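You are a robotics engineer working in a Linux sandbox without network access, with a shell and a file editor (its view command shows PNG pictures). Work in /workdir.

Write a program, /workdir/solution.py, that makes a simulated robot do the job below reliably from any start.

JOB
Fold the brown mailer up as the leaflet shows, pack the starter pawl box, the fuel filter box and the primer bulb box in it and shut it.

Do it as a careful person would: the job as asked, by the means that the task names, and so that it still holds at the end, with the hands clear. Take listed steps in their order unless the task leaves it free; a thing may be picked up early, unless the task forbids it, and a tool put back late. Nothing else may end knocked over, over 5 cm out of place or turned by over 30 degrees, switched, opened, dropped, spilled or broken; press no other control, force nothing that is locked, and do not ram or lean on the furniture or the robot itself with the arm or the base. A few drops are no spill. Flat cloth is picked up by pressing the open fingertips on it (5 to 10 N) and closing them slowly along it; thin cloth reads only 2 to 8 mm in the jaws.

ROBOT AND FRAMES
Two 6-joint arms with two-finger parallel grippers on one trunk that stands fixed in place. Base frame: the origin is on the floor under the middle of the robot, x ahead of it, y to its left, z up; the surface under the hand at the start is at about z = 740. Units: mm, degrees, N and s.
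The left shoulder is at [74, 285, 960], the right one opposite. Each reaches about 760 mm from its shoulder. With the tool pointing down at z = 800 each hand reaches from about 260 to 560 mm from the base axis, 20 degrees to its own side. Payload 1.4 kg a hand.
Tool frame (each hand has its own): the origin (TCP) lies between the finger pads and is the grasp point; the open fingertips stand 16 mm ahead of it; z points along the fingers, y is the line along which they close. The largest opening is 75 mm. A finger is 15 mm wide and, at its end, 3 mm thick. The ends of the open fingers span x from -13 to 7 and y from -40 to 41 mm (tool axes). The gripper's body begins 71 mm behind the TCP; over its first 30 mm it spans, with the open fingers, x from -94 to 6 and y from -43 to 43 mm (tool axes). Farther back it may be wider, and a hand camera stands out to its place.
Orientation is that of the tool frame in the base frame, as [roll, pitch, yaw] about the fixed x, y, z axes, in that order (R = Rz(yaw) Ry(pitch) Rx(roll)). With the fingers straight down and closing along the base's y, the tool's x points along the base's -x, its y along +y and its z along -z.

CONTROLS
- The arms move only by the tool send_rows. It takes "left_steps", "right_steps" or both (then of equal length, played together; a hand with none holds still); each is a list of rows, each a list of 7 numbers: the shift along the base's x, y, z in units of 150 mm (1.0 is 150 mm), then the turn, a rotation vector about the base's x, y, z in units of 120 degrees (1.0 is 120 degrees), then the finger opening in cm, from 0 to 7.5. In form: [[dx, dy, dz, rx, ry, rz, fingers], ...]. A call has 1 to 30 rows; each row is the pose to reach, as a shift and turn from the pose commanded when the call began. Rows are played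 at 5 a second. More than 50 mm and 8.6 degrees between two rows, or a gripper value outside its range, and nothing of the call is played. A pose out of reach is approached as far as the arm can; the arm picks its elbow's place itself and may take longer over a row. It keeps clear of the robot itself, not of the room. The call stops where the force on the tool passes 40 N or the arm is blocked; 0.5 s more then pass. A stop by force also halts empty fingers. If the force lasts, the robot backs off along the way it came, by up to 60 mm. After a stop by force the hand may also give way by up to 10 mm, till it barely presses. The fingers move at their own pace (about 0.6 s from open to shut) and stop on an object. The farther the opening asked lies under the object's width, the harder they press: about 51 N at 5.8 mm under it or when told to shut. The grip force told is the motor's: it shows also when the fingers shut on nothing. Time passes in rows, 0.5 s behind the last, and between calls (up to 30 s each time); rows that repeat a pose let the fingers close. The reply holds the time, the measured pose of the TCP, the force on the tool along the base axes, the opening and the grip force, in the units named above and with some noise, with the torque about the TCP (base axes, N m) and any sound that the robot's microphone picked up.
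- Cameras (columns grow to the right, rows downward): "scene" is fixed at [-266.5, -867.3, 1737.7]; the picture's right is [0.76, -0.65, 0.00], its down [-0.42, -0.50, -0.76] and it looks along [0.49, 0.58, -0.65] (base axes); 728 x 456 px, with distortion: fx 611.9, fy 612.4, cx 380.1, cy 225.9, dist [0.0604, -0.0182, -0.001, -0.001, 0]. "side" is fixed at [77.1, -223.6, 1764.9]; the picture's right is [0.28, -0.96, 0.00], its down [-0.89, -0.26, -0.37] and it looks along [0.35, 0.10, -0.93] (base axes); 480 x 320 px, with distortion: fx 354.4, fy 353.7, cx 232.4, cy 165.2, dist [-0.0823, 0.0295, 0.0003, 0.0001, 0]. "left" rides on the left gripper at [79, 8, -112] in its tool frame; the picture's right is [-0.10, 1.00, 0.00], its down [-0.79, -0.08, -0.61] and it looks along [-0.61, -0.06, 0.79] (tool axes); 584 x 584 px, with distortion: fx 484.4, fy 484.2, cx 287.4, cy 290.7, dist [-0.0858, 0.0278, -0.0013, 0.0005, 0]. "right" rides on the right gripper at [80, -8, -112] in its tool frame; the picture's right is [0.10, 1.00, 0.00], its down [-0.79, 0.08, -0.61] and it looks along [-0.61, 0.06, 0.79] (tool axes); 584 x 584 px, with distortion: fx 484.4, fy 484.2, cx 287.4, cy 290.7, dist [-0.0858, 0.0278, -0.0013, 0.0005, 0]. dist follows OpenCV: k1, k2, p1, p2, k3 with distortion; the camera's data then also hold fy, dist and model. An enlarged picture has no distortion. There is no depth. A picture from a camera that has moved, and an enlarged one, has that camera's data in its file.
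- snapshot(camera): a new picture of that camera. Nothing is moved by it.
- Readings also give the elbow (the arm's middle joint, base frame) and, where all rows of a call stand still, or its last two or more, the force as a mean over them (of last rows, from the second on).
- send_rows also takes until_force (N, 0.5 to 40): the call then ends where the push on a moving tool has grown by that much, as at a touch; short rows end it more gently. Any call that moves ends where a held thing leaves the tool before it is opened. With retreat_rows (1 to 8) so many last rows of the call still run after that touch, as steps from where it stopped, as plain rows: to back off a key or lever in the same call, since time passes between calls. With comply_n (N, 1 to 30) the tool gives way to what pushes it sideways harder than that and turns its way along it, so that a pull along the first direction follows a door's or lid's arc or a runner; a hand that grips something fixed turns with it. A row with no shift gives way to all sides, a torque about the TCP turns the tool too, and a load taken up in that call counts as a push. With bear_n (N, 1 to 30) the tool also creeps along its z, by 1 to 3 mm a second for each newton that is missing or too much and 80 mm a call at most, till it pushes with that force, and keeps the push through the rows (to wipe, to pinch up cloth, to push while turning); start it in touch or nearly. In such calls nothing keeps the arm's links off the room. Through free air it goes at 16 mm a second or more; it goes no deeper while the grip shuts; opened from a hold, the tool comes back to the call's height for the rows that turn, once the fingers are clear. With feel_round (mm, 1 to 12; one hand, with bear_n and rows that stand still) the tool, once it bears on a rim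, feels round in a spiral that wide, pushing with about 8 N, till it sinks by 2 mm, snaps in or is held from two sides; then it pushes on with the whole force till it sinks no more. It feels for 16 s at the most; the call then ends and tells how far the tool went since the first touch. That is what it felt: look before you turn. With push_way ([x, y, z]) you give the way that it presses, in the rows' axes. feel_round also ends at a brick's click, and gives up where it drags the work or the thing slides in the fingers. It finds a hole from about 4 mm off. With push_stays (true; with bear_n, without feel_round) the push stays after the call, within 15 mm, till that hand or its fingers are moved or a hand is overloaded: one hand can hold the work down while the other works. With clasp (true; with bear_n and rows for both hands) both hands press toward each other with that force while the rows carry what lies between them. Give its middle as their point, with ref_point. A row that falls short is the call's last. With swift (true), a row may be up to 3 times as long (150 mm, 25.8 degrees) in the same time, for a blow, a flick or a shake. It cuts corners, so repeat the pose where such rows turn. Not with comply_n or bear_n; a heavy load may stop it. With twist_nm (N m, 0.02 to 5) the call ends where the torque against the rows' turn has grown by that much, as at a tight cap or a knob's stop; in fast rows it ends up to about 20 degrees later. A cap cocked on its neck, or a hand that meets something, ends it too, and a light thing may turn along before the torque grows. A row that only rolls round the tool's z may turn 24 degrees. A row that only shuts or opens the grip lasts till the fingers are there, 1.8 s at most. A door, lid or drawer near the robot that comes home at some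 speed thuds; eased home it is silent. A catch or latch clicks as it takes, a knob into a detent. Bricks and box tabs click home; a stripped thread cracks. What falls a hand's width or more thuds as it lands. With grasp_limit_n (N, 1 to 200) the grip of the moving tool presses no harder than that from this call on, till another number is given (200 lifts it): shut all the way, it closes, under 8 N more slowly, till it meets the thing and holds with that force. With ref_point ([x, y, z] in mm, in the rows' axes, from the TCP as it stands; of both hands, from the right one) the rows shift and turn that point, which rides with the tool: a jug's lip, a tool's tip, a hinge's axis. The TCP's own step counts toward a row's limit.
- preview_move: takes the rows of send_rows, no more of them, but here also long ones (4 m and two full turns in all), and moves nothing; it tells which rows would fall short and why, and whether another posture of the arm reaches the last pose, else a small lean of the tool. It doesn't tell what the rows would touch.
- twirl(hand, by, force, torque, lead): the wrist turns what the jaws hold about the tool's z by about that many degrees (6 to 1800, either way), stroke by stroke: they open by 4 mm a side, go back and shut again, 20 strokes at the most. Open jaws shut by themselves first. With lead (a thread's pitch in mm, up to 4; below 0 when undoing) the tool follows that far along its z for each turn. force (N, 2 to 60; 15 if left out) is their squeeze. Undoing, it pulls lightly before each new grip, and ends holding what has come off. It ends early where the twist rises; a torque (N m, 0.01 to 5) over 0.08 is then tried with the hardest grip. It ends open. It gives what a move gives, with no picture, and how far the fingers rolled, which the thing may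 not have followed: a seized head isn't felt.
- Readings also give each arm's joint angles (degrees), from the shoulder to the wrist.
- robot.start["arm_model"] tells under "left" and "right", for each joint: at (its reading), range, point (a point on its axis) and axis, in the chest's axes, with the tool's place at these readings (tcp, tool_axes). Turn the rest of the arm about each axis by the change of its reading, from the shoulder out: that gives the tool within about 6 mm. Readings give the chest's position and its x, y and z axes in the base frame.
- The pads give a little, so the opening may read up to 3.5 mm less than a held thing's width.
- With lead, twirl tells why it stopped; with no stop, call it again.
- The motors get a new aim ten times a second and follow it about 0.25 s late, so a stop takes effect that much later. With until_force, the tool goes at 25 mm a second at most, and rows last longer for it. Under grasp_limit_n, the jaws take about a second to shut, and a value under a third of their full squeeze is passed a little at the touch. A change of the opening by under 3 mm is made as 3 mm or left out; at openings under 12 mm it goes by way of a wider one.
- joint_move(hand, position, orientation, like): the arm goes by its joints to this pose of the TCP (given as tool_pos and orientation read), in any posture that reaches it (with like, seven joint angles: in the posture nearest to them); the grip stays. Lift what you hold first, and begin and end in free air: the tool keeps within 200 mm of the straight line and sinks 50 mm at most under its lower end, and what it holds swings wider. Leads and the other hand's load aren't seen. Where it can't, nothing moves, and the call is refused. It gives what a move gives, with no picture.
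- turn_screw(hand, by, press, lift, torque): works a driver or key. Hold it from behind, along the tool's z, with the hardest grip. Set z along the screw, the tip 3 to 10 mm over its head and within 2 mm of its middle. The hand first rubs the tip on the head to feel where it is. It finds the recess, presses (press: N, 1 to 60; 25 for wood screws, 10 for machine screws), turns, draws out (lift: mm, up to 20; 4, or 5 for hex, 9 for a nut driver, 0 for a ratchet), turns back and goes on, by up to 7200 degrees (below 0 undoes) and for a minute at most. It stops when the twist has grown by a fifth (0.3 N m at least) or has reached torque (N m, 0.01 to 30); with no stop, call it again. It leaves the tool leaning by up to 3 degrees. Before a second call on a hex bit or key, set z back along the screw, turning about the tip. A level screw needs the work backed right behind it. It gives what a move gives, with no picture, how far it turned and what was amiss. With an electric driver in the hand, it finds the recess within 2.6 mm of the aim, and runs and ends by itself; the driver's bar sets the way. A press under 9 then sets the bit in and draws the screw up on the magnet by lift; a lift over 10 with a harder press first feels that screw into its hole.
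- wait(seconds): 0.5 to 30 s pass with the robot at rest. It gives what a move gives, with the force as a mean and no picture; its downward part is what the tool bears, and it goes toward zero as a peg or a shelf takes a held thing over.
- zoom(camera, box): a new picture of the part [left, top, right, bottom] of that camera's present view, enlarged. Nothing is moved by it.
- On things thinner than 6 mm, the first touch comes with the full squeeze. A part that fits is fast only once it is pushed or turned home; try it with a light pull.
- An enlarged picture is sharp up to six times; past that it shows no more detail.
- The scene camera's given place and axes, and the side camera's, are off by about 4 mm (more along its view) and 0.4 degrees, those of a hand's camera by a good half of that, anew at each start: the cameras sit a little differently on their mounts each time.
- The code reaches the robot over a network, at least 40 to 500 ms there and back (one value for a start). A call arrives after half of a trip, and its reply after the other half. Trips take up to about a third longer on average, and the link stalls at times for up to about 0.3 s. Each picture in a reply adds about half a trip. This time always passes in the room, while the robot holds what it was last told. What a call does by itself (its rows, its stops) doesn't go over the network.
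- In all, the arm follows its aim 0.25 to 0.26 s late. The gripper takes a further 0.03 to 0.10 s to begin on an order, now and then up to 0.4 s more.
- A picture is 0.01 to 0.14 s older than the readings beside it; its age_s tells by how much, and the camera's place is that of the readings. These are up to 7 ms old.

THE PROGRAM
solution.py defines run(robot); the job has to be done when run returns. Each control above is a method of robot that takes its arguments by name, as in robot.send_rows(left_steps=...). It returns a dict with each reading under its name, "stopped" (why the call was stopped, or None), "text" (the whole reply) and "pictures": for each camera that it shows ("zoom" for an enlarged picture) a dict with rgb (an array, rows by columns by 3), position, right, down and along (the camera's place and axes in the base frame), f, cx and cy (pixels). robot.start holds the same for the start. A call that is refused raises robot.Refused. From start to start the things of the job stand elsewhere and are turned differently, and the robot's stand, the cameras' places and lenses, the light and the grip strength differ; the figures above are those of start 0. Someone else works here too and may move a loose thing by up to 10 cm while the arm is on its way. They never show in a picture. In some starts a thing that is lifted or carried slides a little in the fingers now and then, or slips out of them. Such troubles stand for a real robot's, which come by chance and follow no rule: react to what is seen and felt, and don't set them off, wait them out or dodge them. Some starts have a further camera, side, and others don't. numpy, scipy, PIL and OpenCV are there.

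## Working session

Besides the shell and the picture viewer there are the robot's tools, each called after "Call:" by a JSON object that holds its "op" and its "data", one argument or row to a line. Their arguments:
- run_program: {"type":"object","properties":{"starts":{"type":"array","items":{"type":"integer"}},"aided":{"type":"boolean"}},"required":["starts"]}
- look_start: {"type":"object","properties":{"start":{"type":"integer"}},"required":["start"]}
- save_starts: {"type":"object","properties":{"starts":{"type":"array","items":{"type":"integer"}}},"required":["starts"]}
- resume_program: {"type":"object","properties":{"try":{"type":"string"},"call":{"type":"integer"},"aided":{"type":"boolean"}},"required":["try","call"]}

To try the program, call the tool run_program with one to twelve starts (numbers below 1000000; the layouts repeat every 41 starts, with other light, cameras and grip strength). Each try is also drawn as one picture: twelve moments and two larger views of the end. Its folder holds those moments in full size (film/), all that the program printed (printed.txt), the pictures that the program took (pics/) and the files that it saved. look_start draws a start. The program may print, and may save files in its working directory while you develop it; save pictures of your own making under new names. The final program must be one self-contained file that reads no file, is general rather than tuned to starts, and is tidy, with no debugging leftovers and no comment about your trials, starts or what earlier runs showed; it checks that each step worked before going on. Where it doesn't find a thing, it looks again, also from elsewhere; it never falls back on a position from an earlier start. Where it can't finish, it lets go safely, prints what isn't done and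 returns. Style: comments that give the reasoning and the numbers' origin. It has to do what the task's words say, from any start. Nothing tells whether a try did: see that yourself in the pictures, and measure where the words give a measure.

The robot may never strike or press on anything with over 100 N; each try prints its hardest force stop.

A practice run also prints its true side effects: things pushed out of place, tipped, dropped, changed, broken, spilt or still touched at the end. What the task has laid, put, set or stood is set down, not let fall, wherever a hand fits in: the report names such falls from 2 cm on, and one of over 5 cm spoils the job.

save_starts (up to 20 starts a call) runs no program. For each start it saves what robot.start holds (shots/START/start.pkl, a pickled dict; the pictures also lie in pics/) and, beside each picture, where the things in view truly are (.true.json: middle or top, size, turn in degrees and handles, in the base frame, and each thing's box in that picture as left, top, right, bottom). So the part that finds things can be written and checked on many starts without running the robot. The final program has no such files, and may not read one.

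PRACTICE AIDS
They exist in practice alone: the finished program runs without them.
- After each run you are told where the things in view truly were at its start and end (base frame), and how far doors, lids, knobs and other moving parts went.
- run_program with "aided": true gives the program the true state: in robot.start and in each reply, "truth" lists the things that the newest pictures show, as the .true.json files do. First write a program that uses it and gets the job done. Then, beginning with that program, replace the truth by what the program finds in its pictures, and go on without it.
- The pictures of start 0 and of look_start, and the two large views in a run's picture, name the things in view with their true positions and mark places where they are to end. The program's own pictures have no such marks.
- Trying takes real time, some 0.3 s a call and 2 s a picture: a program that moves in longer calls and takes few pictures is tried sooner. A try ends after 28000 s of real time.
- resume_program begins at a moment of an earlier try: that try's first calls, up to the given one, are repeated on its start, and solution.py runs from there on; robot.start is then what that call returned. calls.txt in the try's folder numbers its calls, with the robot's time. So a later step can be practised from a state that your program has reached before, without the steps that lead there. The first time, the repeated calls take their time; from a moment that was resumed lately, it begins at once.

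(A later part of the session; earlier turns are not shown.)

```bash
cd /workdir && cat src/i_pack.py src/e_box.py
```

```text
    # ------------------------------------------------------------ the boxes

    def seek_box(self, key):
        """Look for a box from above where it was last known, and failing that all over the bench."""
        found = None
        if key in self.boxes:
            target = self.boxes[key].centre
            name = "left" if target[1] > 0 else "right"
            side = self.rig.arms[name].side
            out = (target - mount_point(side)) * [1, 1, 0]
            camera = target - (np.linalg.norm(out) - np.clip(np.linalg.norm(out) - 120, 170, 330)) * unit(out) + 370 * UP
            step = sighting(side, camera, target, 20, -unit(out))
            self.park(partner(name))
            if self.ease(name, [(step.P, step.R)]) > 2:
                self.travel(name, step, pause=1)
                found = find_box([self.hand_view(name)], key)
        if found is None:
            self.park(*HANDS)
            found = find_box(self.look_round(), key)
        if found is None:
            raise Trouble(f"the {key} was not found")
        self.boxes[key] = found

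    def grip_ease(self, name, key, box, grip):
        """How easily a hand takes the box, lying so, in this grip; nothing if it would touch something else."""
        arm, (P, R) = self.rig.arms[name], box.grip(*grip)
        ease = self.ease(name, [(P, R), (P + 55 * UP, R)])
        if ease > 0:
            centres, radii = arm_balls(arm.side, inverse(arm.side, P, R), box.size[1] + 26)
            room = self.off_things(centres)
            for other in self.boxes.keys() - {key}:
                room = np.minimum(room, cKDTree(self.boxes[other].points()).query(centres)[0])
            ease = min(ease, 3 * (room - radii).min())
        return ease

    def packing_grip(self, key, box):
        """The best hand and grip for packing, and its ease. The hand has to lean 37 degrees to stay clear of the lid."""
        return max(((name, (37, end, 0), self.grip_ease(name, key, box, (37, end, 0))) for name in HANDS for end in (1, -1)),
                   key=lambda c: min(c[2], 12) + (c[0] == ("left" if SLOTS[key][0] < 0 else "right")))

    def shifting_grip(self, key, box):
        """A hand and grip that take the box to a berth out of the mailer's way, where it lies well for packing."""
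        others = cKDTree(np.vstack([self.boxes[other].points() for other in self.boxes.keys() - {key}] + [np.zeros(3)]))
        grips = [(pitch, end, roll) for roll in (0, 12, -12, 22, -22, 30, -30) for pitch in (20, 0, 37, -15) for end in (1, -1)]
        for name in HANDS if box.centre[1] > -40 else HANDS[::-1]:
            side, berths = self.rig.arms[name].side, []
            for radius, swing, turned in np.mgrid[330:620:30, -12:85:6, -40:41:20].reshape(3, -1).T:
                berth = Box(*(mount_point(side) + radius * heading(side * swing))[:2], side * swing + turned, box.size)
                points = berth.points()
                room = min(Chart.read(self.needed, points).min() + 15, Chart.read(self.bench.inland, points).min(),
                           Chart.read(self.bench.free, points).min() - 15, others.query(points)[0].min() - 10)
                if room > 32:
                    ease = self.grip_ease(name, key, berth, (37, -1, 0))
                    berths.append((np.linalg.norm(berth.centre - box.centre) / 25 - min(ease, 22) - min(room, 70) / 3 + 50 * (ease < 10), berth))
            for least in (10, 4):
                usable = [grip for grip in grips if self.grip_ease(name, key, box, grip) > least]
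                for _, berth in sorted(berths, key=lambda b: b[0])[:20] if usable else ():
                    for pitch, end, roll in usable:
                        for there in (end, -end):
                            if self.grip_ease(name, key, berth, (pitch, there, roll)) > least:
                                return name, (pitch, end, roll), berth, (pitch, there, roll)
        raise Trouble(f"the {key} is out of reach")

    def take(self, key, choose):
        """Pick a box up with the hand and grip that `choose` gives. Tells that choice, or None if it has to be made anew."""
        rig, box = self.rig, self.boxes[key]
        choice = name, grip, *_ = choose(key, box)
        arm, (P, R) = rig.arms[name], box.grip(*grip)
        self.park(partner(name))
        self.travel(name, Step(P + 55 * UP, R, min(OPEN, box.size[1] + 26)), pause=1)
        seen = find_box([self.hand_view(name)], key)
        if seen is None:
            self.seek_box(key)
            return None
        turned = wrap(seen.yaw - box.yaw, 180)
        seen = self.boxes[key] = Box(*seen.centre[:2], box.yaw + turned, seen.size)
        self.log('box', key, name, grip, box.centre, box.yaw, 'seen', seen.centre - box.centre, turned, seen.size)
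        if np.linalg.norm(seen.centre - box.centre) > 15 or abs(turned) > 12 or any(seen.size != box.size):
            return None
        P, R = seen.grip(*grip)
        rig.move(**{name: Step(P + 25 * UP, R)})
        rig.settle(name)
        rig.move(**{name: Step(P)}, speed=12)
        rig.move(**{name: Step(opening=0)}, grasp_limit_n=12, pause=4)
        self.note(f'gripped {arm.gap}', name)
        if not -4.5 < arm.gap - box.size[1] < 6:
            rig.move(**{name: [Step(opening=OPEN), Step(), Step(P + 55 * UP)]})
            self.seek_box(key)
            return None
        arm.holding = key, self.boxes.pop(key), grip
        rig.move(**{name: Step(P + 25 * UP)}, speed=12)
        return choice

    def still_holds(self, name):
        """Whether the box is still between the fingers; if not, it is looked for."""
        arm = self.rig.arms[name]
        key, box, _ = arm.holding
        if arm.gap > 12:
            return True
        self.log('slipped', key, arm.pose()[0])
        arm.holding, P = None, arm.pose()[0]
        self.rig.move(**{name: Step(P + 40 * UP)})
        self.park(name)
        self.boxes[key] = Box(*P[:2], box.yaw, box.size)
        if not self.in_mailer(key):
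            self.seek_box(key)
        return False

    def release(self, name, P):
        """Lower the box until it stands, and open the fingers a little."""
        rig, arm = self.rig, self.rig.arms[name]
        rig.settle(name)
        rig.move(**{name: [Step(P + 4 * UP), Step(P, push=-2 * UP)]}, speed=10, pause=1)
        self.note('down', name)
        if not self.still_holds(name):
            return False
        rig.move(**{name: Step(P, opening=arm.gap + 9)}, pause=2)
        arm.holding = None
        return True

    def set_down(self, name, berth, grip):
        key, (P, R) = self.rig.arms[name].holding[0], berth.grip(*grip)
        self.travel(name, Step(P + 25 * UP, R))
        if self.still_holds(name) and self.release(name, P):
            self.boxes[key] = berth
            self.rig.move(**{name: [Step(opening=min(OPEN, berth.size[1] + 24)), Step(P + 55 * UP)]})

    def shift(self, key):
        choice = self.take(key, self.shifting_grip)
        if choice:
            self.log('berth', choice[2].centre, choice[2].yaw)
            self.set_down(choice[0], *choice[2:])

    def clear_boxes(self):
        """Move the boxes out of the way of the blank and the hands."""
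        for _ in range(12):
            in_the_way = [key for key, box in self.boxes.items() if Chart.read(self.needed, box.points()).min() < 8]
            if not in_the_way:
                return self.park(*HANDS)
            self.shift(max(in_the_way, key=lambda key: abs(self.boxes[key].centre[1])))
        raise Trouble("the boxes could not be cleared away")

    def lay_in(self, name, key):
        rig, m, arm = self.rig, self.mailer, self.rig.arms[name]
        (aside, tilt), size = SLOTS[key], arm.holding[1].size
        box = Box(*m.at(aside, 10)[:2], m.yaw - 90, size, BENCH + THICK)
        P, R = box.grip(37, 1)
        lean = turn(m.way(0, -1), tilt)
        P, R = box.centre + lean @ (P - box.centre) + abs(sind(tilt)) * size[1] / 2 * UP, lean @ R
        above = P + m.way(-.2 * aside, -10, 80)
        beside = m.at(-arm.side * 190, -20, above[2] - BENCH)
        self.travel(name, Step(beside - 50 * UP, R))
        if not self.still_holds(name):
            return
        rig.move(**{name: [Step(beside), Step(above), Step(P + m.way(-.1 * aside, -3, 25))]}, speed=25)
        self.note('in', name)
        if self.still_holds(name) and self.release(name, P):
            rig.move(**{name: [Step(P + m.way(0, -6, 28)), Step(above + 20 * UP)]})
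            self.boxes[key] = box
            self.park(name)
            if not self.in_mailer(key):
                self.seek_box(key)

    def in_mailer(self, key):
        """Whether the parked hands see the box down between the walls. If so, it counts as packed."""
        for name in HANDS:
            for _, place, _ in colour_patches(self.hand_view(name), PARTS[key][0], 100):
                u, v, _ = self.mailer.local(place)
                self.log('in_mailer', key, name, self.mailer.local(place))
                if abs(u) < 88 and abs(v) < 55:
                    del self.boxes[key]
                    return True
        return False

    def pack(self, key):
        for _ in range(8):
            if key not in self.boxes:
                return
            if self.packing_grip(key, self.boxes[key])[2] < 6:
                self.shift(key)
            elif choice := self.take(key, self.packing_grip):
                self.lay_in(choice[0], key)
        raise Trouble(f"the {key} could not be packed")


# ---------------------------------------------------------------- the parts boxes

# Colour, and length, width and height as measured in pictures.
PARTS = {"starter pawl box": (YELLOW, (85, 26, 22)), "fuel filter box": (BLUE, (70, 34, 24)), "primer bulb box": (GREEN, (60, 40, 20))}
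# Where each goes across the mailer, which leaves 16 mm or more for a finger, and how the hand leans there, away from the wall.
SLOTS = {"starter pawl box": (-53, -9), "fuel filter box": (-7, 0), "primer bulb box": (47, 9)}
CUBE = np.array([np.roll([(side, a, b) for a, b in ((-.5, -.5), (-.5, .5), (.5, .5), (.5, -.5))], k, 1) for k in range(3) for side in (-.5, .5)])


class Box:
    """A parts box lying on a face: its middle, the heading of its long side, and its length, width and height."""

    def __init__(self, x, y, yaw, size, base=BENCH):
        self.centre, self.yaw, self.size = np.array([x, y, base + size[2] / 2]), yaw, np.array(size, float)
        self.axes = turn(UP, yaw)

    def points(self):
        grid = np.mgrid[-.5:.5:7j, -.5:.5:3j, -.5:.5:3j].reshape(3, -1).T
        return self.centre + (grid * self.size) @ self.axes.T

    def faces(self):
        return list(self.centre + (CUBE * self.size) @ self.axes.T)

    def grip(self, pitch, end, roll=0):
        """Fingertip pose that holds the box across its width, the hand leaning toward one end with its camera.

        A hand that also leans across the box, by `roll`, reaches farther, but holds with its very tips.
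        """
        way = end * self.axes[:, 0]
        height = 5 + 6 * abs(sind(pitch)) + abs(sind(roll)) * (self.size[1] / 2 + 4)
        return self.centre - 8 * sind(pitch) * way + (height - self.size[2] / 2) * UP, turn(way, roll) @ leaning(way, pitch, way)


# ---------------------------------------------------------------- finding things

class Evidence:
    """The pixels of a view that show a thing and those that show something else; the rest tells nothing."""

    def __init__(self, view, inside, outside):
        self.view = view
        self.known = ((inside | outside) & ~view.hidden).astype(np.float32)
        self.inside = (inside & ~view.hidden).astype(np.float32)

    def error(self, faces):
        return self.view.silhouette(faces) * self.known / 255 - self.inside


def mismatch(evidence, shape):
    """How many pixels speak against the shape's silhouette."""
    faces = shape.faces()
    return sum(cv2.norm(e.error(faces), cv2.NORM_L1) for e in evidence)


def fit_shape(evidence, make, start, spread, blurs=(16, 8, 4, 2)):
    """Adjust the numbers from which `make` builds a shape until its silhouettes match. Gives them and their uncertainty.

    The numbers are in mm and degrees. Each pass blurs the differences less, so the first draws from afar and the last is exact.
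    """
    start, spread = np.array(start, float), np.array(spread, float)
    x = start.copy()

    def errors(x, blur):
        faces = make(x).faces()
        small = (cv2.resize(e.error(faces), None, fx=1 / blur, fy=1 / blur, interpolation=cv2.INTER_AREA) for e in evidence)
        return np.concatenate([cv2.GaussianBlur(image, (5, 5), 1).ravel() for image in small])

    for blur in blurs:
        for _ in range(8):
            e, probe = errors(x, blur), blur / 2
            J = np.stack([(errors(x + probe * d, blur) - errors(x - probe * d, blur)) / (2 * probe) for d in np.eye(len(x))], 1)
            information = 4 * J.T @ J + np.diag(spread ** -2.0)
            change = -np.linalg.solve(information, 4 * J.T @ e + (x - start) / spread ** 2)
            x += change * min(1, 2 * blur / max(abs(change).max(), 1e-9))
            if abs(change).max() < blur / 8:
                break
    return x, np.sqrt(np.diag(np.linalg.inv(information)))


class Chart:
    """The bench seen from above, in cells of 5 mm."""

    CELL, CORNER = 5.0, np.array([-150.0, -900.0])
    POINTS = np.dstack([*np.mgrid[-150:1000:CELL, -900:900:CELL], np.full((230, 360), BENCH)])

    @classmethod
    def draw(cls, faces, wider=0.0):
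        """The cells under these outlines."""
        mask = np.zeros(cls.POINTS.shape[:2], np.uint8)
        for face in faces:
            cv2.fillPoly(mask, [np.round((np.asarray(face)[:, :2] - cls.CORNER) / cls.CELL).astype(np.int32)[:, ::-1].copy()], 1)
        return cls.distance(mask) <= wider if wider else mask > 0

    @classmethod
    def distance(cls, cells):
        """How far each cell is from the nearest of these."""
        return cv2.distanceTransform((cells == 0).astype(np.uint8), cv2.DIST_L2, 5) * cls.CELL

    @classmethod
    def read(cls, cells, X):
        index = np.round((np.asarray(X)[..., :2] - cls.CORNER) / cls.CELL).astype(int)
        return cells[np.clip(index[..., 0], 0, len(cells) - 1), np.clip(index[..., 1], 0, cells.shape[1] - 1)]


def find_blank(views):
    """The flat blank's rough place: where its outline covers most brown and least teal, and has teal round it."""
    seen = [view.kind_at(Chart.POINTS) for view in views]
    card, teal = (sum(kinds == kind for kinds in seen) for kind in (CARD, TEAL))
    votes = ((card - teal) / np.maximum(card + teal, 1)).astype(np.float32)
    middle, best = Chart.POINTS[115, 180], (0, None)
    for yaw in range(0, 360, 5):
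        outline = Chart.draw(Mailer(*middle[:2], yaw).faces())
        rim = (Chart.distance(outline) < 50) & ~outline
        around = (slice(45, 186), slice(110, 251))
        score = (cv2.filter2D(votes, -1, outline[around].astype(np.float32), borderType=cv2.BORDER_CONSTANT) / outline.sum()
                 - cv2.filter2D(votes, -1, rim[around].astype(np.float32), borderType=cv2.BORDER_CONSTANT) / rim.sum())
        cell = np.unravel_index(score.argmax(), score.shape)
        best = max(best, (score[cell], Mailer(*Chart.POINTS[cell][:2], yaw)), key=lambda b: b[0])
    return best[1] if best[0] > .9 else None


# Flaps that move together, and the angles at which they may be found at rest.
POSTURES = {("front",): [0, 20, 40, 60, 80],
            ("back", "lid"): [(0, 0), (0, 8), (20, 5), (45, 0), (65, 0), (85, 0), (88, 25), (88, 50), (90, 70), (90, 90)],
            ("tuck",): [0, 30, 60, 90],
            **{(flap + tag,): [-12, 0, 30, 60, 88] for flap in ("frontear", "backear", "wing") for tag in "RL"},
            **{("outer" + tag, "top" + tag, "inner" + tag): [0, (20, 0, 0), (0, 25, 10), (45, 0, 0), (55, 25, 10), (50, 52, 57), (65, 70, 65), 90] for tag in "RL"}}


def fit_mailer(evidence, mailer, flaps):
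    """The mailer's place and the named flaps' angles as the pictures show them, searched from what was expected."""
    area = sum(e.inside.sum() for e in evidence)

    def misfit(m):
        return mismatch(evidence, m) / max(area, 1)

    def refine(m):
        for blurs in ((32, 16, 8), (8,)):
            m = Mailer(*fit_shape(evidence, lambda x: Mailer(*x, m.angles), m.place(), [40, 40, 15], blurs)[0], m.angles)
            for group, postures in POSTURES.items():
                if group[0] in flaps:
                    m = min([m] + [m.bent(**dict(zip(group, np.broadcast_to(p, len(group))))) for p in postures], key=misfit)

        def make(x):
            return Mailer(*x[:3], m.angles | dict(zip(flaps, x[3:])))

        return make(fit_shape(evidence, make, [*m.place(), *(m.angles[f] for f in flaps)], [20, 20, 10] + [10] * len(flaps), (8, 4, 2))[0])

    found = refine(mailer)
    if misfit(found) > .08:
        shifts = np.mgrid[-120:121:40, -120:121:40, -30:31:15].reshape(3, -1).T
        found = min(found, refine(min((Mailer(*(mailer.place() + s), mailer.angles) for s in shifts), key=misfit)), key=misfit)
    found.fit = misfit(found)
    if misfit(found) > .25:
        raise Trouble("the mailer was not recognised")
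    return found


def colour_patches(view, colour, least=250):
    """Patches of a box's colour, largest first: each one's area in square mm, its place and its pixels."""
    pixels = (view.kind == colour) & ~view.hidden
    count, labels = cv2.connectedComponents(cv2.dilate(pixels.astype(np.uint8), np.ones((13, 13), np.uint8)))
    patches = []
    for k in range(1, count):
        patch = np.argwhere(pixels & (labels == k))[:, ::-1]
        place = view.on_level([patch.mean(0)], BENCH + 15)[0]
        area = len(patch) * (np.linalg.norm(place - view.C) / view.K[0, 0]) ** 2
        if len(patch) > 30 and least < area < 6000 and place[0] < 850:
            patches.append((area, place, patch))
    return sorted(patches, key=lambda p: -p[0])


def find_box(views, key):
    """Fit a box to its colour patches on the bench. None if the views do not show it."""
    colour, size = PARTS[key]
    patches = [(*patch, view) for view in views for patch in colour_patches(view, colour)]
    for _, place, _, _ in sorted(patches, key=lambda p: -p[0])[:3]:
        evidence, fits = [], []
        for _, other, pixels, view in patches:
            if np.linalg.norm(other - place) < 60:
                near = np.zeros(view.kind.shape, np.uint8)
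                cv2.fillConvexPoly(near, cv2.convexHull(pixels.astype(np.int32)), 1)
                near = cv2.dilate(near, np.ones((15, 15), np.uint8)) > 0
                evidence.append(Evidence(view, near & (view.kind != TEAL) & (view.kind != CARD), (view.kind == TEAL) | (view.kind == CARD) & ~near))
        for sides in ((0, 1, 2), (0, 2, 1), (1, 2, 0)):  # as it was laid out, or tumbled on its side or end
            lying = np.take(size, sides)
            yaw = min(range(0, 180, 15), key=lambda yaw: mismatch(evidence, Box(*place[:2], yaw, lying)))
            box = Box(*fit_shape(evidence, lambda x: Box(*x, lying), [*place[:2], yaw], [50, 50, 50], (8, 4, 2))[0], lying)
            box.fit = mismatch(evidence, box) / sum(e.inside.sum() for e in evidence)
            fits.append((box.fit + (.1 if sides[1] != 1 else 0), box))
        if min(fit for fit, _ in fits) < .4:
            return min(fits, key=lambda f: f[0])[1]
    return None


class Bench:
    """Where the bench top is, how far each cell of it is from the edge, and how far from the things that stand on it."""

    def __init__(self, hand_views, room_views, loose):
        close, far = (np.array([view.kind_at(Chart.POINTS) for view in views]) for views in (hand_views, room_views))
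        teal, seen = (close == TEAL).any(0), (close >= 0).any(0)
        patches = cv2.morphologyEx((teal | (far == TEAL).any(0)).astype(np.uint8), cv2.MORPH_OPEN, np.ones((5, 5), np.uint8))
        _, labels, stats, _ = cv2.connectedComponentsWithStats(patches)
        corners = cv2.convexHull(np.argwhere((stats[:, 4] > 1000)[labels] & (labels > 0)).astype(np.int32))[:, 0]
        top = Chart.draw([Chart.POINTS[tuple(corners.T)]])
        self.inland = Chart.distance(~top) - Chart.distance(top)
        covered = Chart.draw([face for thing in loose for face in thing.faces()], 35)
        things = seen & ~teal & ~covered & (self.inland > 30)
        self.free = Chart.distance(cv2.morphologyEx(things.astype(np.uint8), cv2.MORPH_OPEN, np.ones((5, 5), np.uint8)))
```

```bash
cd /workdir && cat src/d_cam.py; cat dev/mk.sh dev/harness.py dev/dry.py dev/l2.sh dev/load.py; cat /tmp/e.py; ls runs | tail -20
```

```text
# ---------------------------------------------------------------- cameras

OTHER, TEAL, CARD, YELLOW, BLUE, GREEN = range(6)


def colour_classes(rgb):
    """Sort pixels by their log colour ratios. Taking these relative to the teal bench removes the camera's cast."""
    logs = np.log(rgb + 8)
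    red, blue = logs[..., 0] - logs[..., 1], logs[..., 2] - logs[..., 1]
    bench = (abs(red + .38) < .21) & (abs(blue) < .2) & (rgb[..., 1] > 60)
    cast = (np.median(red[bench]), np.median(blue[bench])) if bench.sum() > 2000 else (-.28, -.03)
    red, blue = red - cast[0], blue - cast[1]
    # measured centres: card (.49, -.3), yellow (.45, -.9), blue (-.2, .55), green (-.3, -.45), grey (.3, 0)
    kinds = np.select([rgb.max(2) < 32, (blue < -.62) & (red > .2) & (red < -.75 * blue), (blue > .3) & (red < .2), (blue < -.27) & (red < .03),
                       (red > .35) & (blue < -.15), (red < .17) & (red > -.3) & (abs(blue) < .17)], [OTHER, YELLOW, BLUE, GREEN, CARD, TEAL], OTHER)
    return kinds.astype(np.uint8)


class View:
    """One picture with its camera."""

    def __init__(self, picture):
        self.rgb = picture["rgb"]
        self.K = np.array([[picture["f"], 0, picture["cx"]], [0, picture.get("fy", picture["f"]), picture["cy"]], [0, 0, 1.0]])
        self.dist = np.array(picture.get("dist", [0] * 5), float)
        U, _, Vt = np.linalg.svd(np.array([picture["right"], picture["down"], picture["along"]], float).T)
        self.C, self.R = np.array(picture["position"], float), U @ Vt
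        self.smooth = cv2.GaussianBlur(self.rgb.astype(np.float32), (0, 0), 0.8)
        self.kind = colour_classes(self.smooth)
        self.hidden = np.zeros(self.kind.shape, bool)

    def project(self, X):
        c = (np.asarray(X, float) - self.C) @ self.R
        depth = np.maximum(c[..., 2], 1.0)
        x, y = c[..., 0] / depth, c[..., 1] / depth
        k1, k2, p1, p2, k3 = self.dist
        r2 = np.minimum(x * x + y * y, 1.5)
        gain = 1 + r2 * (k1 + r2 * (k2 + r2 * k3))
        x, y = x * gain + 2 * p1 * x * y + p2 * (r2 + 2 * x * x), y * gain + p1 * (r2 + 2 * y * y) + 2 * p2 * x * y
        return np.stack([self.K[0, 0] * x + self.K[0, 2], self.K[1, 1] * y + self.K[1, 2]], -1)

    def rays(self, pixels):
        """Viewing directions in the camera's own axes."""
        flat = cv2.undistortPointsIter(np.asarray(pixels, float).reshape(-1, 1, 2), self.K, self.dist, None, None, (3, 20, 1e-6))
        return np.c_[flat.reshape(-1, 2), np.ones(len(flat))]

    def on_level(self, pixels, z):
        """Where the rays through these pixels come down to the height z."""
        ways = self.rays(pixels) @ self.R.T
        return self.C + ways * (z - self.C[2]) / np.minimum(ways[:, 2:], -.01)

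    def kind_at(self, X):
        """The colour class at which each point is seen; -1 where it is out of sight."""
        x, y = np.clip(self.project(X), -5, 5000).astype(np.float32).transpose(2, 0, 1)
        return cv2.remap(np.where(self.hidden, -1, self.kind.astype(np.int16)), x, y, cv2.INTER_NEAREST, borderValue=-1)

    def silhouette(self, faces):
        mask = np.zeros(self.kind.shape, np.uint8)
        corners = np.round(np.clip(self.project(np.vstack(faces)), -3000, 3000) * 16).astype(np.int32)
        for outline in np.split(corners, np.cumsum([len(face) for face in faces])[:-1]):
            cv2.fillPoly(mask, [outline], 255, cv2.LINE_AA, 4)
        return mask

    def hide_balls(self, centres, radii):
        mask = np.zeros(self.hidden.shape, np.uint8)
        ahead = (centres - self.C) @ self.R
        for pixel, (x, y, depth), radius in zip(self.project(centres), ahead, radii):
            if depth > .6 * np.hypot(x, y) and depth > radius:
                cv2.circle(mask, tuple(pixel.astype(int).tolist()), int(self.K[0, 0] * (radius + 20) / depth), 1, -1)
        self.hidden |= (mask > 0) & (self.kind == OTHER)

    def hide_own_fingers(self, P, R, opening):
        mask = np.zeros(self.hidden.shape, np.uint8)
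        for s in (-1, 1):
            corners = [(x, s * (opening / 2 + y), z) for x, thick, z in ((6, 3, 0), (-4, 3, 0), (7, 28, -72), (-60, 20, -72)) for y in (0, thick)]
            cv2.fillConvexPoly(mask, cv2.convexHull(self.project(P + np.array(corners) @ R.T).astype(np.int32)), 1)
        mask[int(.76 * len(mask)):] = 1  # the fingers' rail
        self.hidden |= cv2.dilate(mask, np.ones((17, 17), np.uint8)) > 0
        self.tip_pixels = self.project(P + np.array([[5, s * (opening / 2 + 1.6), 0] for s in (-1, 1)]) @ R.T)


def card_outline(view):
    """Sub-pixel points on the border of the brown card, with their outward normals."""
    f = view.smooth
    warmth = f[..., 0] - f[..., 2]
    chroma = warmth / (f.sum(2) + 30)
    likely = (chroma > 0.12) & (f[..., 0] > 70) & ~view.hidden
    if likely.sum() < 200:
        return np.zeros((0, 2)), np.zeros((0, 2))
    level = np.median(warmth[likely])
    card = ((chroma > 0.6 * np.median(chroma[likely])) & (warmth > 0.4 * level)).astype(np.uint8)
    loops = [c[:, 0] for c in cv2.findContours(card, cv2.RETR_LIST, cv2.CHAIN_APPROX_NONE)[0] if len(c) > 15]
    if not loops:
        return np.zeros((0, 2)), np.zeros((0, 2))
    x, y = np.vstack(loops).T
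    soft = cv2.GaussianBlur(warmth, (0, 0), 1.0)
    slope = np.c_[cv2.Sobel(soft, cv2.CV_32F, 1, 0)[y, x], cv2.Sobel(soft, cv2.CV_32F, 0, 1)[y, x]] / 8
    steep = np.linalg.norm(slope, axis=1)
    height, width = warmth.shape
    keep = (steep > level * 0.06) & (x > 4) & (y > 4) & (x < width - 5) & (y < height - 5) & ~view.hidden[y, x]
    pixels, normals = np.c_[x, y][keep].astype(np.float32), -slope[keep] / steep[keep, None]
    if not keep.any():
        return pixels, normals
    offsets = np.arange(-3, 3.01, 0.5, dtype=np.float32)
    probe = pixels[:, None] + offsets[None, :, None] * normals[:, None]
    fall = np.maximum(-np.diff(cv2.remap(f[..., 0], probe[..., 0], probe[..., 1], cv2.INTER_LINEAR)), 0) ** 3 + 1e-6
    return pixels + ((fall @ (offsets[:-1] + .25)) / fall.sum(1))[:, None] * normals, normals


def flat_border():
    """Points and outward normals all round the flat blank and its four slots."""
    shapes = [np.array(p[3], np.float32) for p in PANELS.values()]
    slots = [np.array([(88.9, 17.9), (88.9, 41.4), (93.5, 41.4), (93.5, 17.9)], np.float32)[::su * sv] * np.float32([su, sv])
             for su in (1, -1) for sv in (1, -1)]
    points, normals = [], []
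    for k, loop in enumerate(shapes + slots):
        for a, b in zip(loop, np.roll(loop, -1, 0)):
            count = max(1, int(np.linalg.norm(b - a) * 2))
            normal = unit([b[1] - a[1], a[0] - b[0]])
            for p in a + (np.arange(count)[:, None] + .5) / count * (b - a):
                beyond = tuple(map(float, p + 0.7 * normal))
                if k >= len(shapes) or all(cv2.pointPolygonTest(s, beyond, False) < 0 for s in shapes):
                    points.append(p)
                    normals.append(normal)
    return np.array(points), np.array(normals)


BORDER, BORDER_NORMALS = flat_border()
BORDER_TREE = cKDTree(np.hstack([BORDER, 6 * BORDER_NORMALS]))
AHEAD = np.array([0, 0, 150.0])  # a camera's place is expressed at this point before it, where the fingers work


def camera_over_blank(view, mailer, spread=(15, 5)):
    """Pose of the camera in the flat blank's frame, from the blank's outline; None if it does not fit."""
    pixels, normals = card_outline(view)
    if len(pixels) < 100:
        return None
    rays, beside = view.rays(pixels), view.rays(pixels + np.c_[-normals[:, 1], normals[:, 0]])
    C0, R0 = mailer.local(view.C), mailer.axes.T @ view.R
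    prior = np.diag(np.repeat([spread[0], np.radians(spread[1])], 3) ** -2.0)

    def pose(x):
        R = Rotation.from_rotvec(x[3:]).as_matrix() @ R0
        return C0 + (R0 - R) @ AHEAD + x[:3], R

    def on_card(x, r):
        C, R = pose(x)
        d = r @ R.T
        depth = (THICK - C[2]) / np.minimum(d[:, 2], -1e-3)
        return C[:2] + depth[:, None] * d[:, :2], depth

    x = np.zeros(6)
    typical = np.median(on_card(x, rays)[1])
    grain = max(1.0, typical / view.K[0, 0] / .6)
    for scale in (25, 15, 10, 6, 4, 2, 1, .6, .5, .5):
        scale = max(scale, grain / 2)
        a, depth = on_card(x, rays)
        along = on_card(x, beside)[0] - a
        outward = np.c_[-along[:, 1], along[:, 0]] / np.linalg.norm(along, axis=1)[:, None]
        i = BORDER_TREE.query(np.hstack([a, 6 * outward]))[1]
        ok = (depth < 3 * typical) & ((outward * BORDER_NORMALS[i]).sum(1) > .7) & (np.linalg.norm(a - BORDER[i], axis=1) < 3 * scale + 1)
        if ok.sum() < 60:
            return None
        i, near = i[ok], min(typical, 200 * grain) / depth[ok]

        def gaps(x):
            return ((on_card(x, rays[ok])[0] - BORDER[i]) * BORDER_NORMALS[i]).sum(1) * near

        e = gaps(x)
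        weight = 1 / np.hypot(scale, e) / 3
        J = np.stack([(gaps(x + 1e-5 * d) - e) / 1e-5 for d in np.eye(6)], 1) * weight[:, None]
        information = J.T @ J + prior
        x = x - np.linalg.solve(information, J.T @ (e * weight) + prior @ x)
    close = abs(e) < grain
    if close.sum() < 200 or np.sqrt(np.mean(np.minimum(abs(e) / grain, 1) ** 2)) > .42:
        return None
    return (*pose(x), np.linalg.inv(information))


def fingertip_rays(view):
    """Viewing directions of the two open fingers' points, dark against the card; None where they don't stand out."""
    brightness = view.smooth.max(2)
    found = []
    for x0, y0 in (view.tip_pixels - [30, 28]).astype(int):
        window = brightness[y0:y0 + 70, x0:x0 + 60]
        light, dark = np.median(window[:12]), np.percentile(window[45:], 10)
        if light < 1.7 * dark or window[:12].min() < 0.75 * light:
            return None
        _, labels, stats, _ = cv2.connectedComponentsWithStats((window < (light + dark) / 2).astype(np.uint8))
        finger = labels == 1 + stats[1:, 4].argmax()
        top = np.flatnonzero(finger.sum(1) >= 3)[0]
        if top > 55:
            return None
        found.append([x0 + np.flatnonzero(finger[top + 2]).mean(), y0 + top])
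    return view.rays(found)


class Stance:
    """How an arm stood, and how its camera sat on it by the readings, when it took a picture."""

    def __init__(self, arm, view):
        P, R = chain(arm.side, arm.q)[:2]
        self.name, self.q, self.way, self.opening = arm.name, arm.q, arm.moved, arm.gap
        self.torques = weight_torques(arm.side, arm.q)
        self.C, self.R = R.T @ (view.C - P), R.T @ view.R

    def camera(self, model):
        P, R = model.pose(self.q, self.way, self.torques)
        return P + R @ (self.C + model.camera_shift), R @ model.camera_turn @ self.R


class Sample:
    """One calibration picture: the arm's stance, its camera's pose over the blank and where it saw the fingertips."""

    def __init__(self, view, fit):
        self.stance, self.tips = view.stance, fingertip_rays(view)
        self.C, self.R, covariance = fit
        # what the model cannot explain: about 0.7 mm and 0.2 degrees
        self.whiten = np.linalg.inv(np.linalg.cholesky(covariance + np.diag(np.repeat([.7, np.radians(.2)], 3) ** 2)))


def calibrate(arms, samples, mailer, spread=(6, 6, .6)):
    """Fit both arms' models and the blank's place to the samples. Gives the blank and each sample's misfit."""
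    n = len(ArmModel.MEAN)

    def unpack(x):
        models = {name: ArmModel(arms[name].side, ArmModel.MEAN + ArmModel.SPREAD * x[k * n:k * n + n]) for k, name in enumerate(HANDS)}
        return models, Mailer(*(np.array([mailer.x, mailer.y, mailer.yaw]) + x[-3:] * spread))

    def misfits(x):
        models, blank = unpack(x)
        out = []
        for s in samples:
            model = models[s.stance.name]
            C, R = s.stance.camera(model)
            R = blank.axes.T @ R
            pose = s.whiten @ np.r_[blank.local(C) - s.C + (R - s.R) @ AHEAD, rotvec(R @ s.R.T)]
            tips = np.zeros(4)
            if s.tips is not None:
                points = np.array([[5.7, side * (s.stance.opening / 2 + 1.6), 0] for side in (-1, 1)])
                seen = (points - s.stance.C - model.camera_shift) @ model.camera_turn @ s.stance.R
                tips = (seen[:, :2] - seen[:, 2:] * s.tips[:, :2]).ravel() / .8
            out.append(np.r_[pose, tips])
        return np.array(out)

    start = np.r_[np.concatenate([(arms[name].model.numbers - ArmModel.MEAN) / ArmModel.SPREAD for name in HANDS]), 0, 0, 0]
    x = least_squares(lambda x: np.r_[misfits(x).ravel(), x], start, loss="soft_l1", f_scale=2, ftol=1e-3).x
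    models, blank = unpack(x)
    for name in HANDS:
        arms[name].model = models[name]
    return blank, np.linalg.norm(misfits(x)[:, :6], axis=1)
#!/bin/bash
# mk.sh [run-prefix tag]
cd /workdir; cat src/*.py dev/harness.py /tmp/e.py > solution.py
if [ -n "$1" ]; then d=$(ls -d runs/$1* | head -1); echo "STATE='''$(cat $d/state_$2.txt)'''" >> solution.py; grep "CHECKPOINT $2 " $d/log.txt; tail -1 $d/calls.txt; fi
python3 -m py_compile solution.py


# ======== development harness
import pickle, base64, zlib, time
np.set_printoptions(precision=1, suppress=True, linewidth=200)
def print(*a):
    with open('log.txt','a') as f: f.write(' '.join(str(x) for x in a)+'\n')
def truth(r): return {t['name'].replace('brown mailer ','').replace('brown mailer','M'):t for t in r.get('truth',[])}
SHORT={'front wall':'F','back wall':'B','lid':'L','tuck flap':'T','right outer wall':'RO','right wall top':'RT','right inner wall':'RI','left outer wall':'LO','left wall top':'LT','left inner wall':'LI','right front ear':'RFe','right back ear':'RBe','left front ear':'LFe','left back ear':'LBe','right lid wing':'Rw','left lid wing':'Lw'}
def angles(r):
    t=truth(r); m=t.get('M',{})
    return f"M{[int(x) for x in m.get('centre',[])]} {m.get('yaw')} t{m.get('tilt')} "+' '.join(f"{SHORT[k]}={t[k]['now']:.1f}" for k in SHORT if k in t and abs(t[k]['now'])>0.4)
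class Rec:
    def __init__(s,robot): s._r=robot; s.start=robot.start; s.Refused=robot.Refused; s.log=[('start',{},robot.start)]
    def __getattr__(s,n):
        if n.startswith('__'): raise AttributeError(n)
        def f(**k):
            r=getattr(s._r,n)(**k); s.log.append((n,k,r)); return r
        return f
    def save(s): pickle.dump(s.log,open('rec.pkl','wb'))
def true_mailer(r,old=None):
    t=truth(r); m=t['M']; M=Mailer(*m['centre'][:2],m['yaw'],old and old.angles)
    for k,n in NAMES.items():
        if k in t: M.angles[n]=t[k]['now']
    return M
NAMES={'front wall':'front','back wall':'back','lid':'lid','tuck flap':'tuck','right outer wall':'outerR','right wall top':'topR','right inner wall':'innerR','left outer wall':'outerL','left wall top':'topL','left inner wall':'innerL','right front ear':'frontearR','right back ear':'backearR','left front ear':'frontearL','left back ear':'backearL','right lid wing':'wingR','left lid wing':'wingL'}
def dump(job,tag):
    r=job.rig.robot; job.rig.robot=None; rep=job.rig.reply; job.rig.reply=None
    def flat(o):
        if isinstance(o,(Rig,Arm,ArmModel,Step,Mailer,Sample,Job,Stance,Box,Bench)): return {'__c':type(o).__name__,**{k:flat(v) for k,v in o.__dict__.items()}}
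        if isinstance(o,dict): return {k:flat(v) for k,v in o.items()}
        if isinstance(o,(list,tuple)): return type(o)(flat(v) for v in o)
        return o
    open(f'state_{tag}.txt','w').write(base64.b85encode(zlib.compress(pickle.dumps(flat(job)))).decode())
    job.rig.robot=r; job.rig.reply=rep; print('CHECKPOINT',tag,'clock',rep['clock'],'calls',len(r.log)-1)
def restore(robot,text):
    def un(o):
        if isinstance(o,dict) and '__c' in o:
            x=object.__new__(globals()[o['__c']]); x.__dict__.update({k:un(v) for k,v in o.items() if k!='__c'}); return x
        if isinstance(o,dict): return {k:un(v) for k,v in o.items()}
        if isinstance(o,(list,tuple)): return type(o)(un(v) for v in o)
        return o
    job=un(pickle.loads(zlib.decompress(base64.b85decode(text)))); fresh=Job(robot)
    for k,v in fresh.__dict__.items(): job.__dict__.setdefault(k,v)
    for k,v in fresh.rig.__dict__.items(): job.rig.__dict__.setdefault(k,v)
    for a in job.rig.arms.values(): a.step.push=np.r_[a.step.push,0,0,0][:6]
    job.rig.robot=robot; job.rig.reply=robot.start; return job
def say(job,tag,*hands):
    g=job.rig; m=job.mailer
    print(tag,*[f"{h[0]} {m.local(g.arms[h].pose()[0])} miss {g.miss(h)@m.axes} F{g.arms[h].push()@m.axes} o{g.arms[h].gap:.0f}" for h in hands],angles(g.reply),*[l for l in g.reply['text'].split('\n') if l.startswith('heard')])
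def peek(job,X,half=70,cam='scene'):
    v=View(PICS[cam]); c=v.project(X); H,W=v.rgb.shape[:2]; hw=half*W/H; c=np.clip(c,[hw,half],[W-hw,H-half])
    return job.rig.robot.zoom(camera=cam,box=[int(c[0]-hw),int(c[1]-half),int(c[0]+hw),int(c[1]+half)])
Job.note=lambda j,tag,*h: say(j,tag,*h)
FING=np.array([(0,2,-5,5),(-6,4,-22,10),(-8,9,-45,14),(-32,10,-52,13),(-10,13,-70,16),(-45,13,-70,16),(-80,13,-76,14)],float)
BODY=np.array([(-10,30,-92,17),(-10,-30,-92,17),(-78,30,-92,17),(-78,-30,-92,17),(-44,25,-95,21),(-44,-25,-95,21),(-82,0,-112,16),(-44,0,-125,30),(-44,0,-160,30),(20,2,-138,6),(50,5,-138,6),(86,8,-137,16)],float)
def balls(side,q,op):
    P,R,pts,ax=chain(side,q)
    b=np.vstack([(FING+[0,op/2,0,0])*[1,s,1,1] for s in(1,-1)]+[BODY*[1,side,1,1]])
    return np.vstack([P+b[:,:3]@R.T,pts[4],pts[4]+68*ax[4],pts[3],(pts[3]+pts[4])/2]),np.r_[b[:,3],36,33,42,36]
def armgap(ql,ol,qr,orr,fingers=True):
    c1,r1=balls(1,ql,ol); c2,r2=balls(-1,qr,orr); D=np.linalg.norm(c1[:,None]-c2,axis=2)-r1[:,None]-r2
    if not fingers: D[:14,:14]=999; D[[0,1,7,8]]=999; D[:,[0,1,7,8]]=999
    return D.min()
def posed(name,P,R,op,push=(0,0,0),finger=0):
    a=Arm(name); a.model=ArmModel(a.side,np.zeros(23)); q=inverse(a.side,np.asarray(P,float)-finger*op/2*R[:,1],R)
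    return None if q is None else (q,q+a.load(q,np.asarray(push,float))*(1/STIFFNESS+ArmModel(1).flex),op)
def report(l,r):
    if l is None or r is None: return 'unreachable'
    return f"margin {margin(l[0]):.0f}/{margin(l[1]):.0f} {margin(r[0]):.0f}/{margin(r[1]):.0f} body {body_clearance(1,l[1]):.0f} {body_clearance(-1,r[1]):.0f} gap real {armgap(l[0],l[2],r[0],r[2]):.0f} cmd {armgap(l[1],l[2],r[1],r[2],False):.0f}"
PICS={}
def run(robot):
    robot=Rec(robot)
    try:
        if 'STATE' in globals():
            j=restore(robot,STATE); PICS['scene']=robot.snapshot(camera='scene')['pictures']['scene']
        else: j=Job(robot); PICS['scene']=robot.start['pictures']['scene']
        Rig.note=lambda g,tag,*h: say(j,tag,*h)
        experiment(robot,j,j.rig,j.mailer)
    except Exception:
        import traceback; print(traceback.format_exc()[-900:]); print(robot.log[-1][2]['text'][:400])
    for n,k,r in robot.log:
        r.pop('pictures',None) if n!='start' else None
    pickle.dump(OBS,open('obs.pkl','wb'))
    robot.save()
def look(j,tag='',cam='side'):
    j.rig.robot.snapshot(camera=cam); j.rig.take(j.rig.robot.wait(seconds=.5)); j.mailer=true_mailer(j.rig.reply,j.mailer); say(j,tag)
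def adopt(j):
    for n,a in j.rig.arms.items(): a.read(j.rig.reply)
Job.log=lambda j,*a: print(*[np.round(x,1) if isinstance(x,(float,list,np.ndarray)) else x for x in a])

OBS=[]
_fit_mailer=fit_mailer
def fit_mailer(evidence,mailer,flaps):
    t0=time.process_time(); log=ROBOT[0].log; T={}
    for n,k,r in log[-len(evidence):]: T.update(truth(r))
    tr={n:T[k]['now'] for k,n in NAMES.items() if k in T}; tp=[*T['M']['centre'][:2],T['M']['yaw']] if 'M' in T else None
    OBS.append(dict(call=len(log)-1,prior=(mailer.place(),dict(mailer.angles)),flaps=flaps,truth=(tp,tr),ev=[(e.view.C,e.view.R,e.view.K,e.view.dist,zlib.compress((e.known+e.inside).astype(np.uint8).tobytes())) for e in evidence]))
    m=_fit_mailer(evidence,mailer,flaps)
    d=lambda a,b: np.r_[a[0]-b[0],a[1]-b[1],wrap(a[2]-b[2])]
    print('OBS',len(log)-1,f't{log[-1][2].get("clock",0):.0f}',np.r_[m.x,m.y,wrap(m.yaw)],'moved',d(m.place(),mailer.place()),'err',d(m.place(),tp) if tp else None,f'fit {m.fit:.3f} cpu {time.process_time()-t0:.1f}',*[f'{f} {m.angles[f]:.0f}/{tr.get(f,np.nan):.0f}' for f in PANELS if f in flaps or abs(m.angles[f]-tr.get(f,m.angles[f]))>12])
    return m
ROBOT=[None]
def stages_from(j,first=0,last=99,tries=3):
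    ROBOT[0]=j.rig.robot
    for k,(what,stage) in enumerate(j.stages()):
        if first<=k<=last:
            print('STAGE',k,what,'clock',j.rig.reply['clock'])
            if not j.attempt(what,stage,tries): print('FAILED',k,what); return False
            dump(j,f's{k}')
    print('DONE',j.rig.reply['clock']); return True
# dry.py run-prefix : plays solution.py on a kinematic stand-in, from the last reply of that run
import sys,pickle,glob,os,runpy,numpy as np,copy
from scipy.spatial.transform import Rotation
os.makedirs('/tmp/dry',exist_ok=True); d=sorted(glob.glob(f'/workdir/runs/{sys.argv[1]}*'))[0]
L=pickle.load(open(d+'/rec.pkl','rb')); os.chdir('/tmp/dry'); open('log.txt','w')
G=runpy.run_path('/workdir/solution.py')
last=[r for n,k,r in L if 'left_tool_pos' in r][-1]
clock0=None
if 'STATE' in G:
    tag=[f for f in glob.glob(d+'/state_*.txt') if open(f).read()==G['STATE']][0].split('state_')[1][:-4]
    n=int([l for l in open(d+'/log.txt') if l.startswith('CHECKPOINT '+tag+' ')][0].split()[-1]); last=[r for _,k,r in L[:n+1] if 'left_tool_pos' in r][-1]
pics={}
for n,k,r in L: pics.update(r.get('pictures',{}))
base=pickle.load(open('/workdir/shots/2/start.pkl','rb'))['pictures']
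class Fake:
    class Refused(Exception): pass
    def __init__(s):
        s.r=dict(last,stopped=None,text='',pictures={**base,**pics,'zoom':base['scene']}); s.start=s.r; s.n=0; s.t0=s.r['clock']
        s.cmd={}
        if 'STATE' in G:
            j=G['restore'](s,G['STATE'])
            for n,a in j.rig.arms.items():
                P,R=G['chain'](a.side,a.aim)[:2]; s.cmd[n]=(P-16*R[:,2],R)
    def out(s,dt):
        s.r=dict(s.r,clock=s.r['clock']+dt); s.n+=1
        for n,(P,R) in s.cmd.items(): s.r[n+'_tool_pos']=list(P); s.r[n+'_orientation']=list(Rotation.from_matrix(R).as_euler('xyz',degrees=True))
        return dict(s.r)
    def joint_move(s,hand,position,orientation,like=None):
        s.cmd[hand]=np.array(position),Rotation.from_euler('xyz',orientation,degrees=True).as_matrix(); return s.out(3)
    def send_rows(s,**k):
        for n in('left','right'):
            if n+'_steps' in k:
                rows=k[n+'_steps']; r=np.array(rows[-1]); P,R=s.cmd[n]; s.cmd[n]=P+150*r[:3],Rotation.from_rotvec(np.radians(120*r[3:6])).as_matrix()@R; s.r[n+"_opening"]=max(9 if k.get("grasp_limit_n")==200 else 2,r[6]*10); s.r["text"]="heard: click"
        return s.out(.8+.2*len(rows))
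    def wait(s,seconds): return s.out(seconds+.3)
    def snapshot(s,**k): return s.out(.4)
    zoom=snapshot
G['Job'].observe=lambda j,*a,**k: j.mailer.angles
f=Fake(); G['run'](f); t=open('log.txt').read()
print(t if len(sys.argv)>2 else '\n'.join(l for l in t.split('\n') if ' miss [' not in l)); print('calls',f.n,'time',round(f.r['clock']-f.t0))
#!/bin/bash
# l2.sh run start from count [dropkeys] [width] : compact log
dev/lg.sh "$1" "$2" "$3" "$4" "${5:-zz}" 400 | sed -E 's/ M\[[^]]*\] -?[0-9.]+//; s/miss \[[^]]*\] //g; s/(=-?[0-9]+)\.[0-9]/\1/g; s/ cpu [0-9.]+//' | cut -c1-${6:-150}
import glob,os,builtins
exec(compile(''.join(open(_f).read() for _f in sorted(glob.glob('/workdir/src/*.py'))+['/workdir/dev/harness.py']),'all','exec'))
print=builtins.print
def load_job(prefix,tag):
    d=sorted(glob.glob(f'/workdir/runs/{prefix}*'))[0]; L=pickle.load(open(d+'/rec.pkl','rb'))
    n=int([l for l in open(d+'/log.txt') if l.startswith('CHECKPOINT '+tag+' ')][0].split()[-1])
    class R: start=[r for _,k,r in L[:n+1] if 'left_tool_pos' in r][-1]
    return restore(R,open(f'{d}/state_{tag}.txt').read())
def chart_picture(j,extra=()):
    b=j.bench; im=np.zeros((*b.inland.shape,3),np.uint8); im[b.inland>0]=(120,120,0); im[b.free==0]=(255,255,255)
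    for cells,col in extra: im[cells]=im[cells]//2+np.array(col,np.uint8)//2
    im[Chart.draw(j.mailer.faces())]=(60,120,180)
    for k,x in j.boxes.items(): im[Chart.draw(x.faces())]={YELLOW:(0,255,255),BLUE:(255,0,0),GREEN:(0,255,0)}[PARTS[k][0]]
    return im[::-1,::-1].copy()
def experiment(robot,j,g,m):
    ROBOT[0]=robot
    stages_from(j,0,11,3)
082_start49
082_start50
082_start51
082_start52
082_start53
083_start41
083_start44
083_start48
083_start51
084_start44
085_start41
086_start41
087_start42
087_start43
087_start45
087_start46
087_start47
087_start49
087_start51
087_start52
```

```bash
cd /workdir && for s in 42 43 46 47 49 51; do echo "== $s"; grep -E "^(While|FAILED|DONE|plan|STAGE)" runs/087_start$s/log.txt | cut -c1-160 | tail -8; done; cat dev/lg.sh
```

```text
== 42
STAGE 8 packing the primer bulb box clock 807.4
STAGE 9 bending the lid's right wing clock 834.9
STAGE 10 bending the lid's left wing clock 880.8
STAGE 11 shutting the lid clock 928.5
While shutting the lid: the left hand cannot reach [470.  -5. 962.].
While shutting the lid: the left hand cannot reach [472.  -5. 962.].
While shutting the lid: the left hand cannot reach [474.  -5. 962.].
FAILED 11 shutting the lid
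== 43
STAGE 8 packing the primer bulb box clock 772.4
STAGE 9 bending the lid's right wing clock 807.7
STAGE 10 bending the lid's left wing clock 856.0
STAGE 11 shutting the lid clock 904.1
While shutting the lid: the left hand cannot reach [476.  -3. 962.].
While shutting the lid: the left hand cannot reach [480.  -3. 962.].
While shutting the lid: the left hand cannot reach [478.  -1. 962.].
FAILED 11 shutting the lid
== 46
STAGE 0 finding the mailer and the boxes clock 0.0
plan [405   0 -90] 0.0 [370  30 173] 60.3
STAGE 1 raising the front and back walls clock 96.7
While raising the front and back walls: a move was stopped: stopped in row 1 (left hand): the arm was blocked (hand on something outside); the commanded pose is
While raising the front and back walls: a move was stopped: stopped in row 3 (left hand): the arm was blocked (hand on something outside); the commanded pose is
While raising the front and back walls: a move was stopped: stopped in row 3 (left hand): the arm was blocked (hand on something outside); the commanded pose is
FAILED 1 raising the front and back walls
== 47
STAGE 0 finding the mailer and the boxes clock 0.0
plan [405   0 -98] 24.0 [370  30 173] 176.8
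STAGE 1 raising the front and back walls clock 96.3
While raising the front and back walls: the left hand cannot reach [449. 150. 794.].
While raising the front and back walls: the left hand cannot reach [440. 153. 794.].
While raising the front and back walls: the left hand cannot reach [442. 152. 789.].
FAILED 1 raising the front and back walls
== 49
STAGE 0 finding the mailer and the boxes clock 0.0
plan [405   0 -90] 0.0 [370 -30   7] 65.4
STAGE 1 raising the front and back walls clock 97.4
While raising the front and back walls: the right hand cannot reach [ 442. -181.  798.].
While raising the front and back walls: the right hand cannot reach [ 434. -186.  798.].
While raising the front and back walls: the right hand cannot reach [ 435. -201.  796.].
FAILED 1 raising the front and back walls
== 51
STAGE 0 finding the mailer and the boxes clock 0.0
plan [405   0 -90] 0.0 [370 -30   7] 63.1
STAGE 1 raising the front and back walls clock 81.3
While raising the front and back walls: the right hand cannot reach [ 453. -130.  791.].
While raising the front and back walls: the right hand cannot reach [ 449. -150.  794.].
While raising the front and back walls: the right hand cannot reach [ 453. -149.  789.].
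FAILED 1 raising the front and back walls
#!/bin/bash
# lg.sh run start from-pattern count [drop-keys]
grep -v "^travel" $(ls -d /workdir/runs/$1_start$2)/log.txt | grep -A$4 -m1 -E "$3" | sed -E 's/\[ +/[/g; s/  +/ /g; s/, 74[12]\]/]/; s/ t0//; s/ (RT|RI|Rw|Lw|LT|LI|RO|LO|T|L|LBe|RBe)=-?[01]\.[0-9]//g' | sed -E "s/ (${5:-zz})=[-0-9.]+//g" | cut -c1-${6:-190}
```

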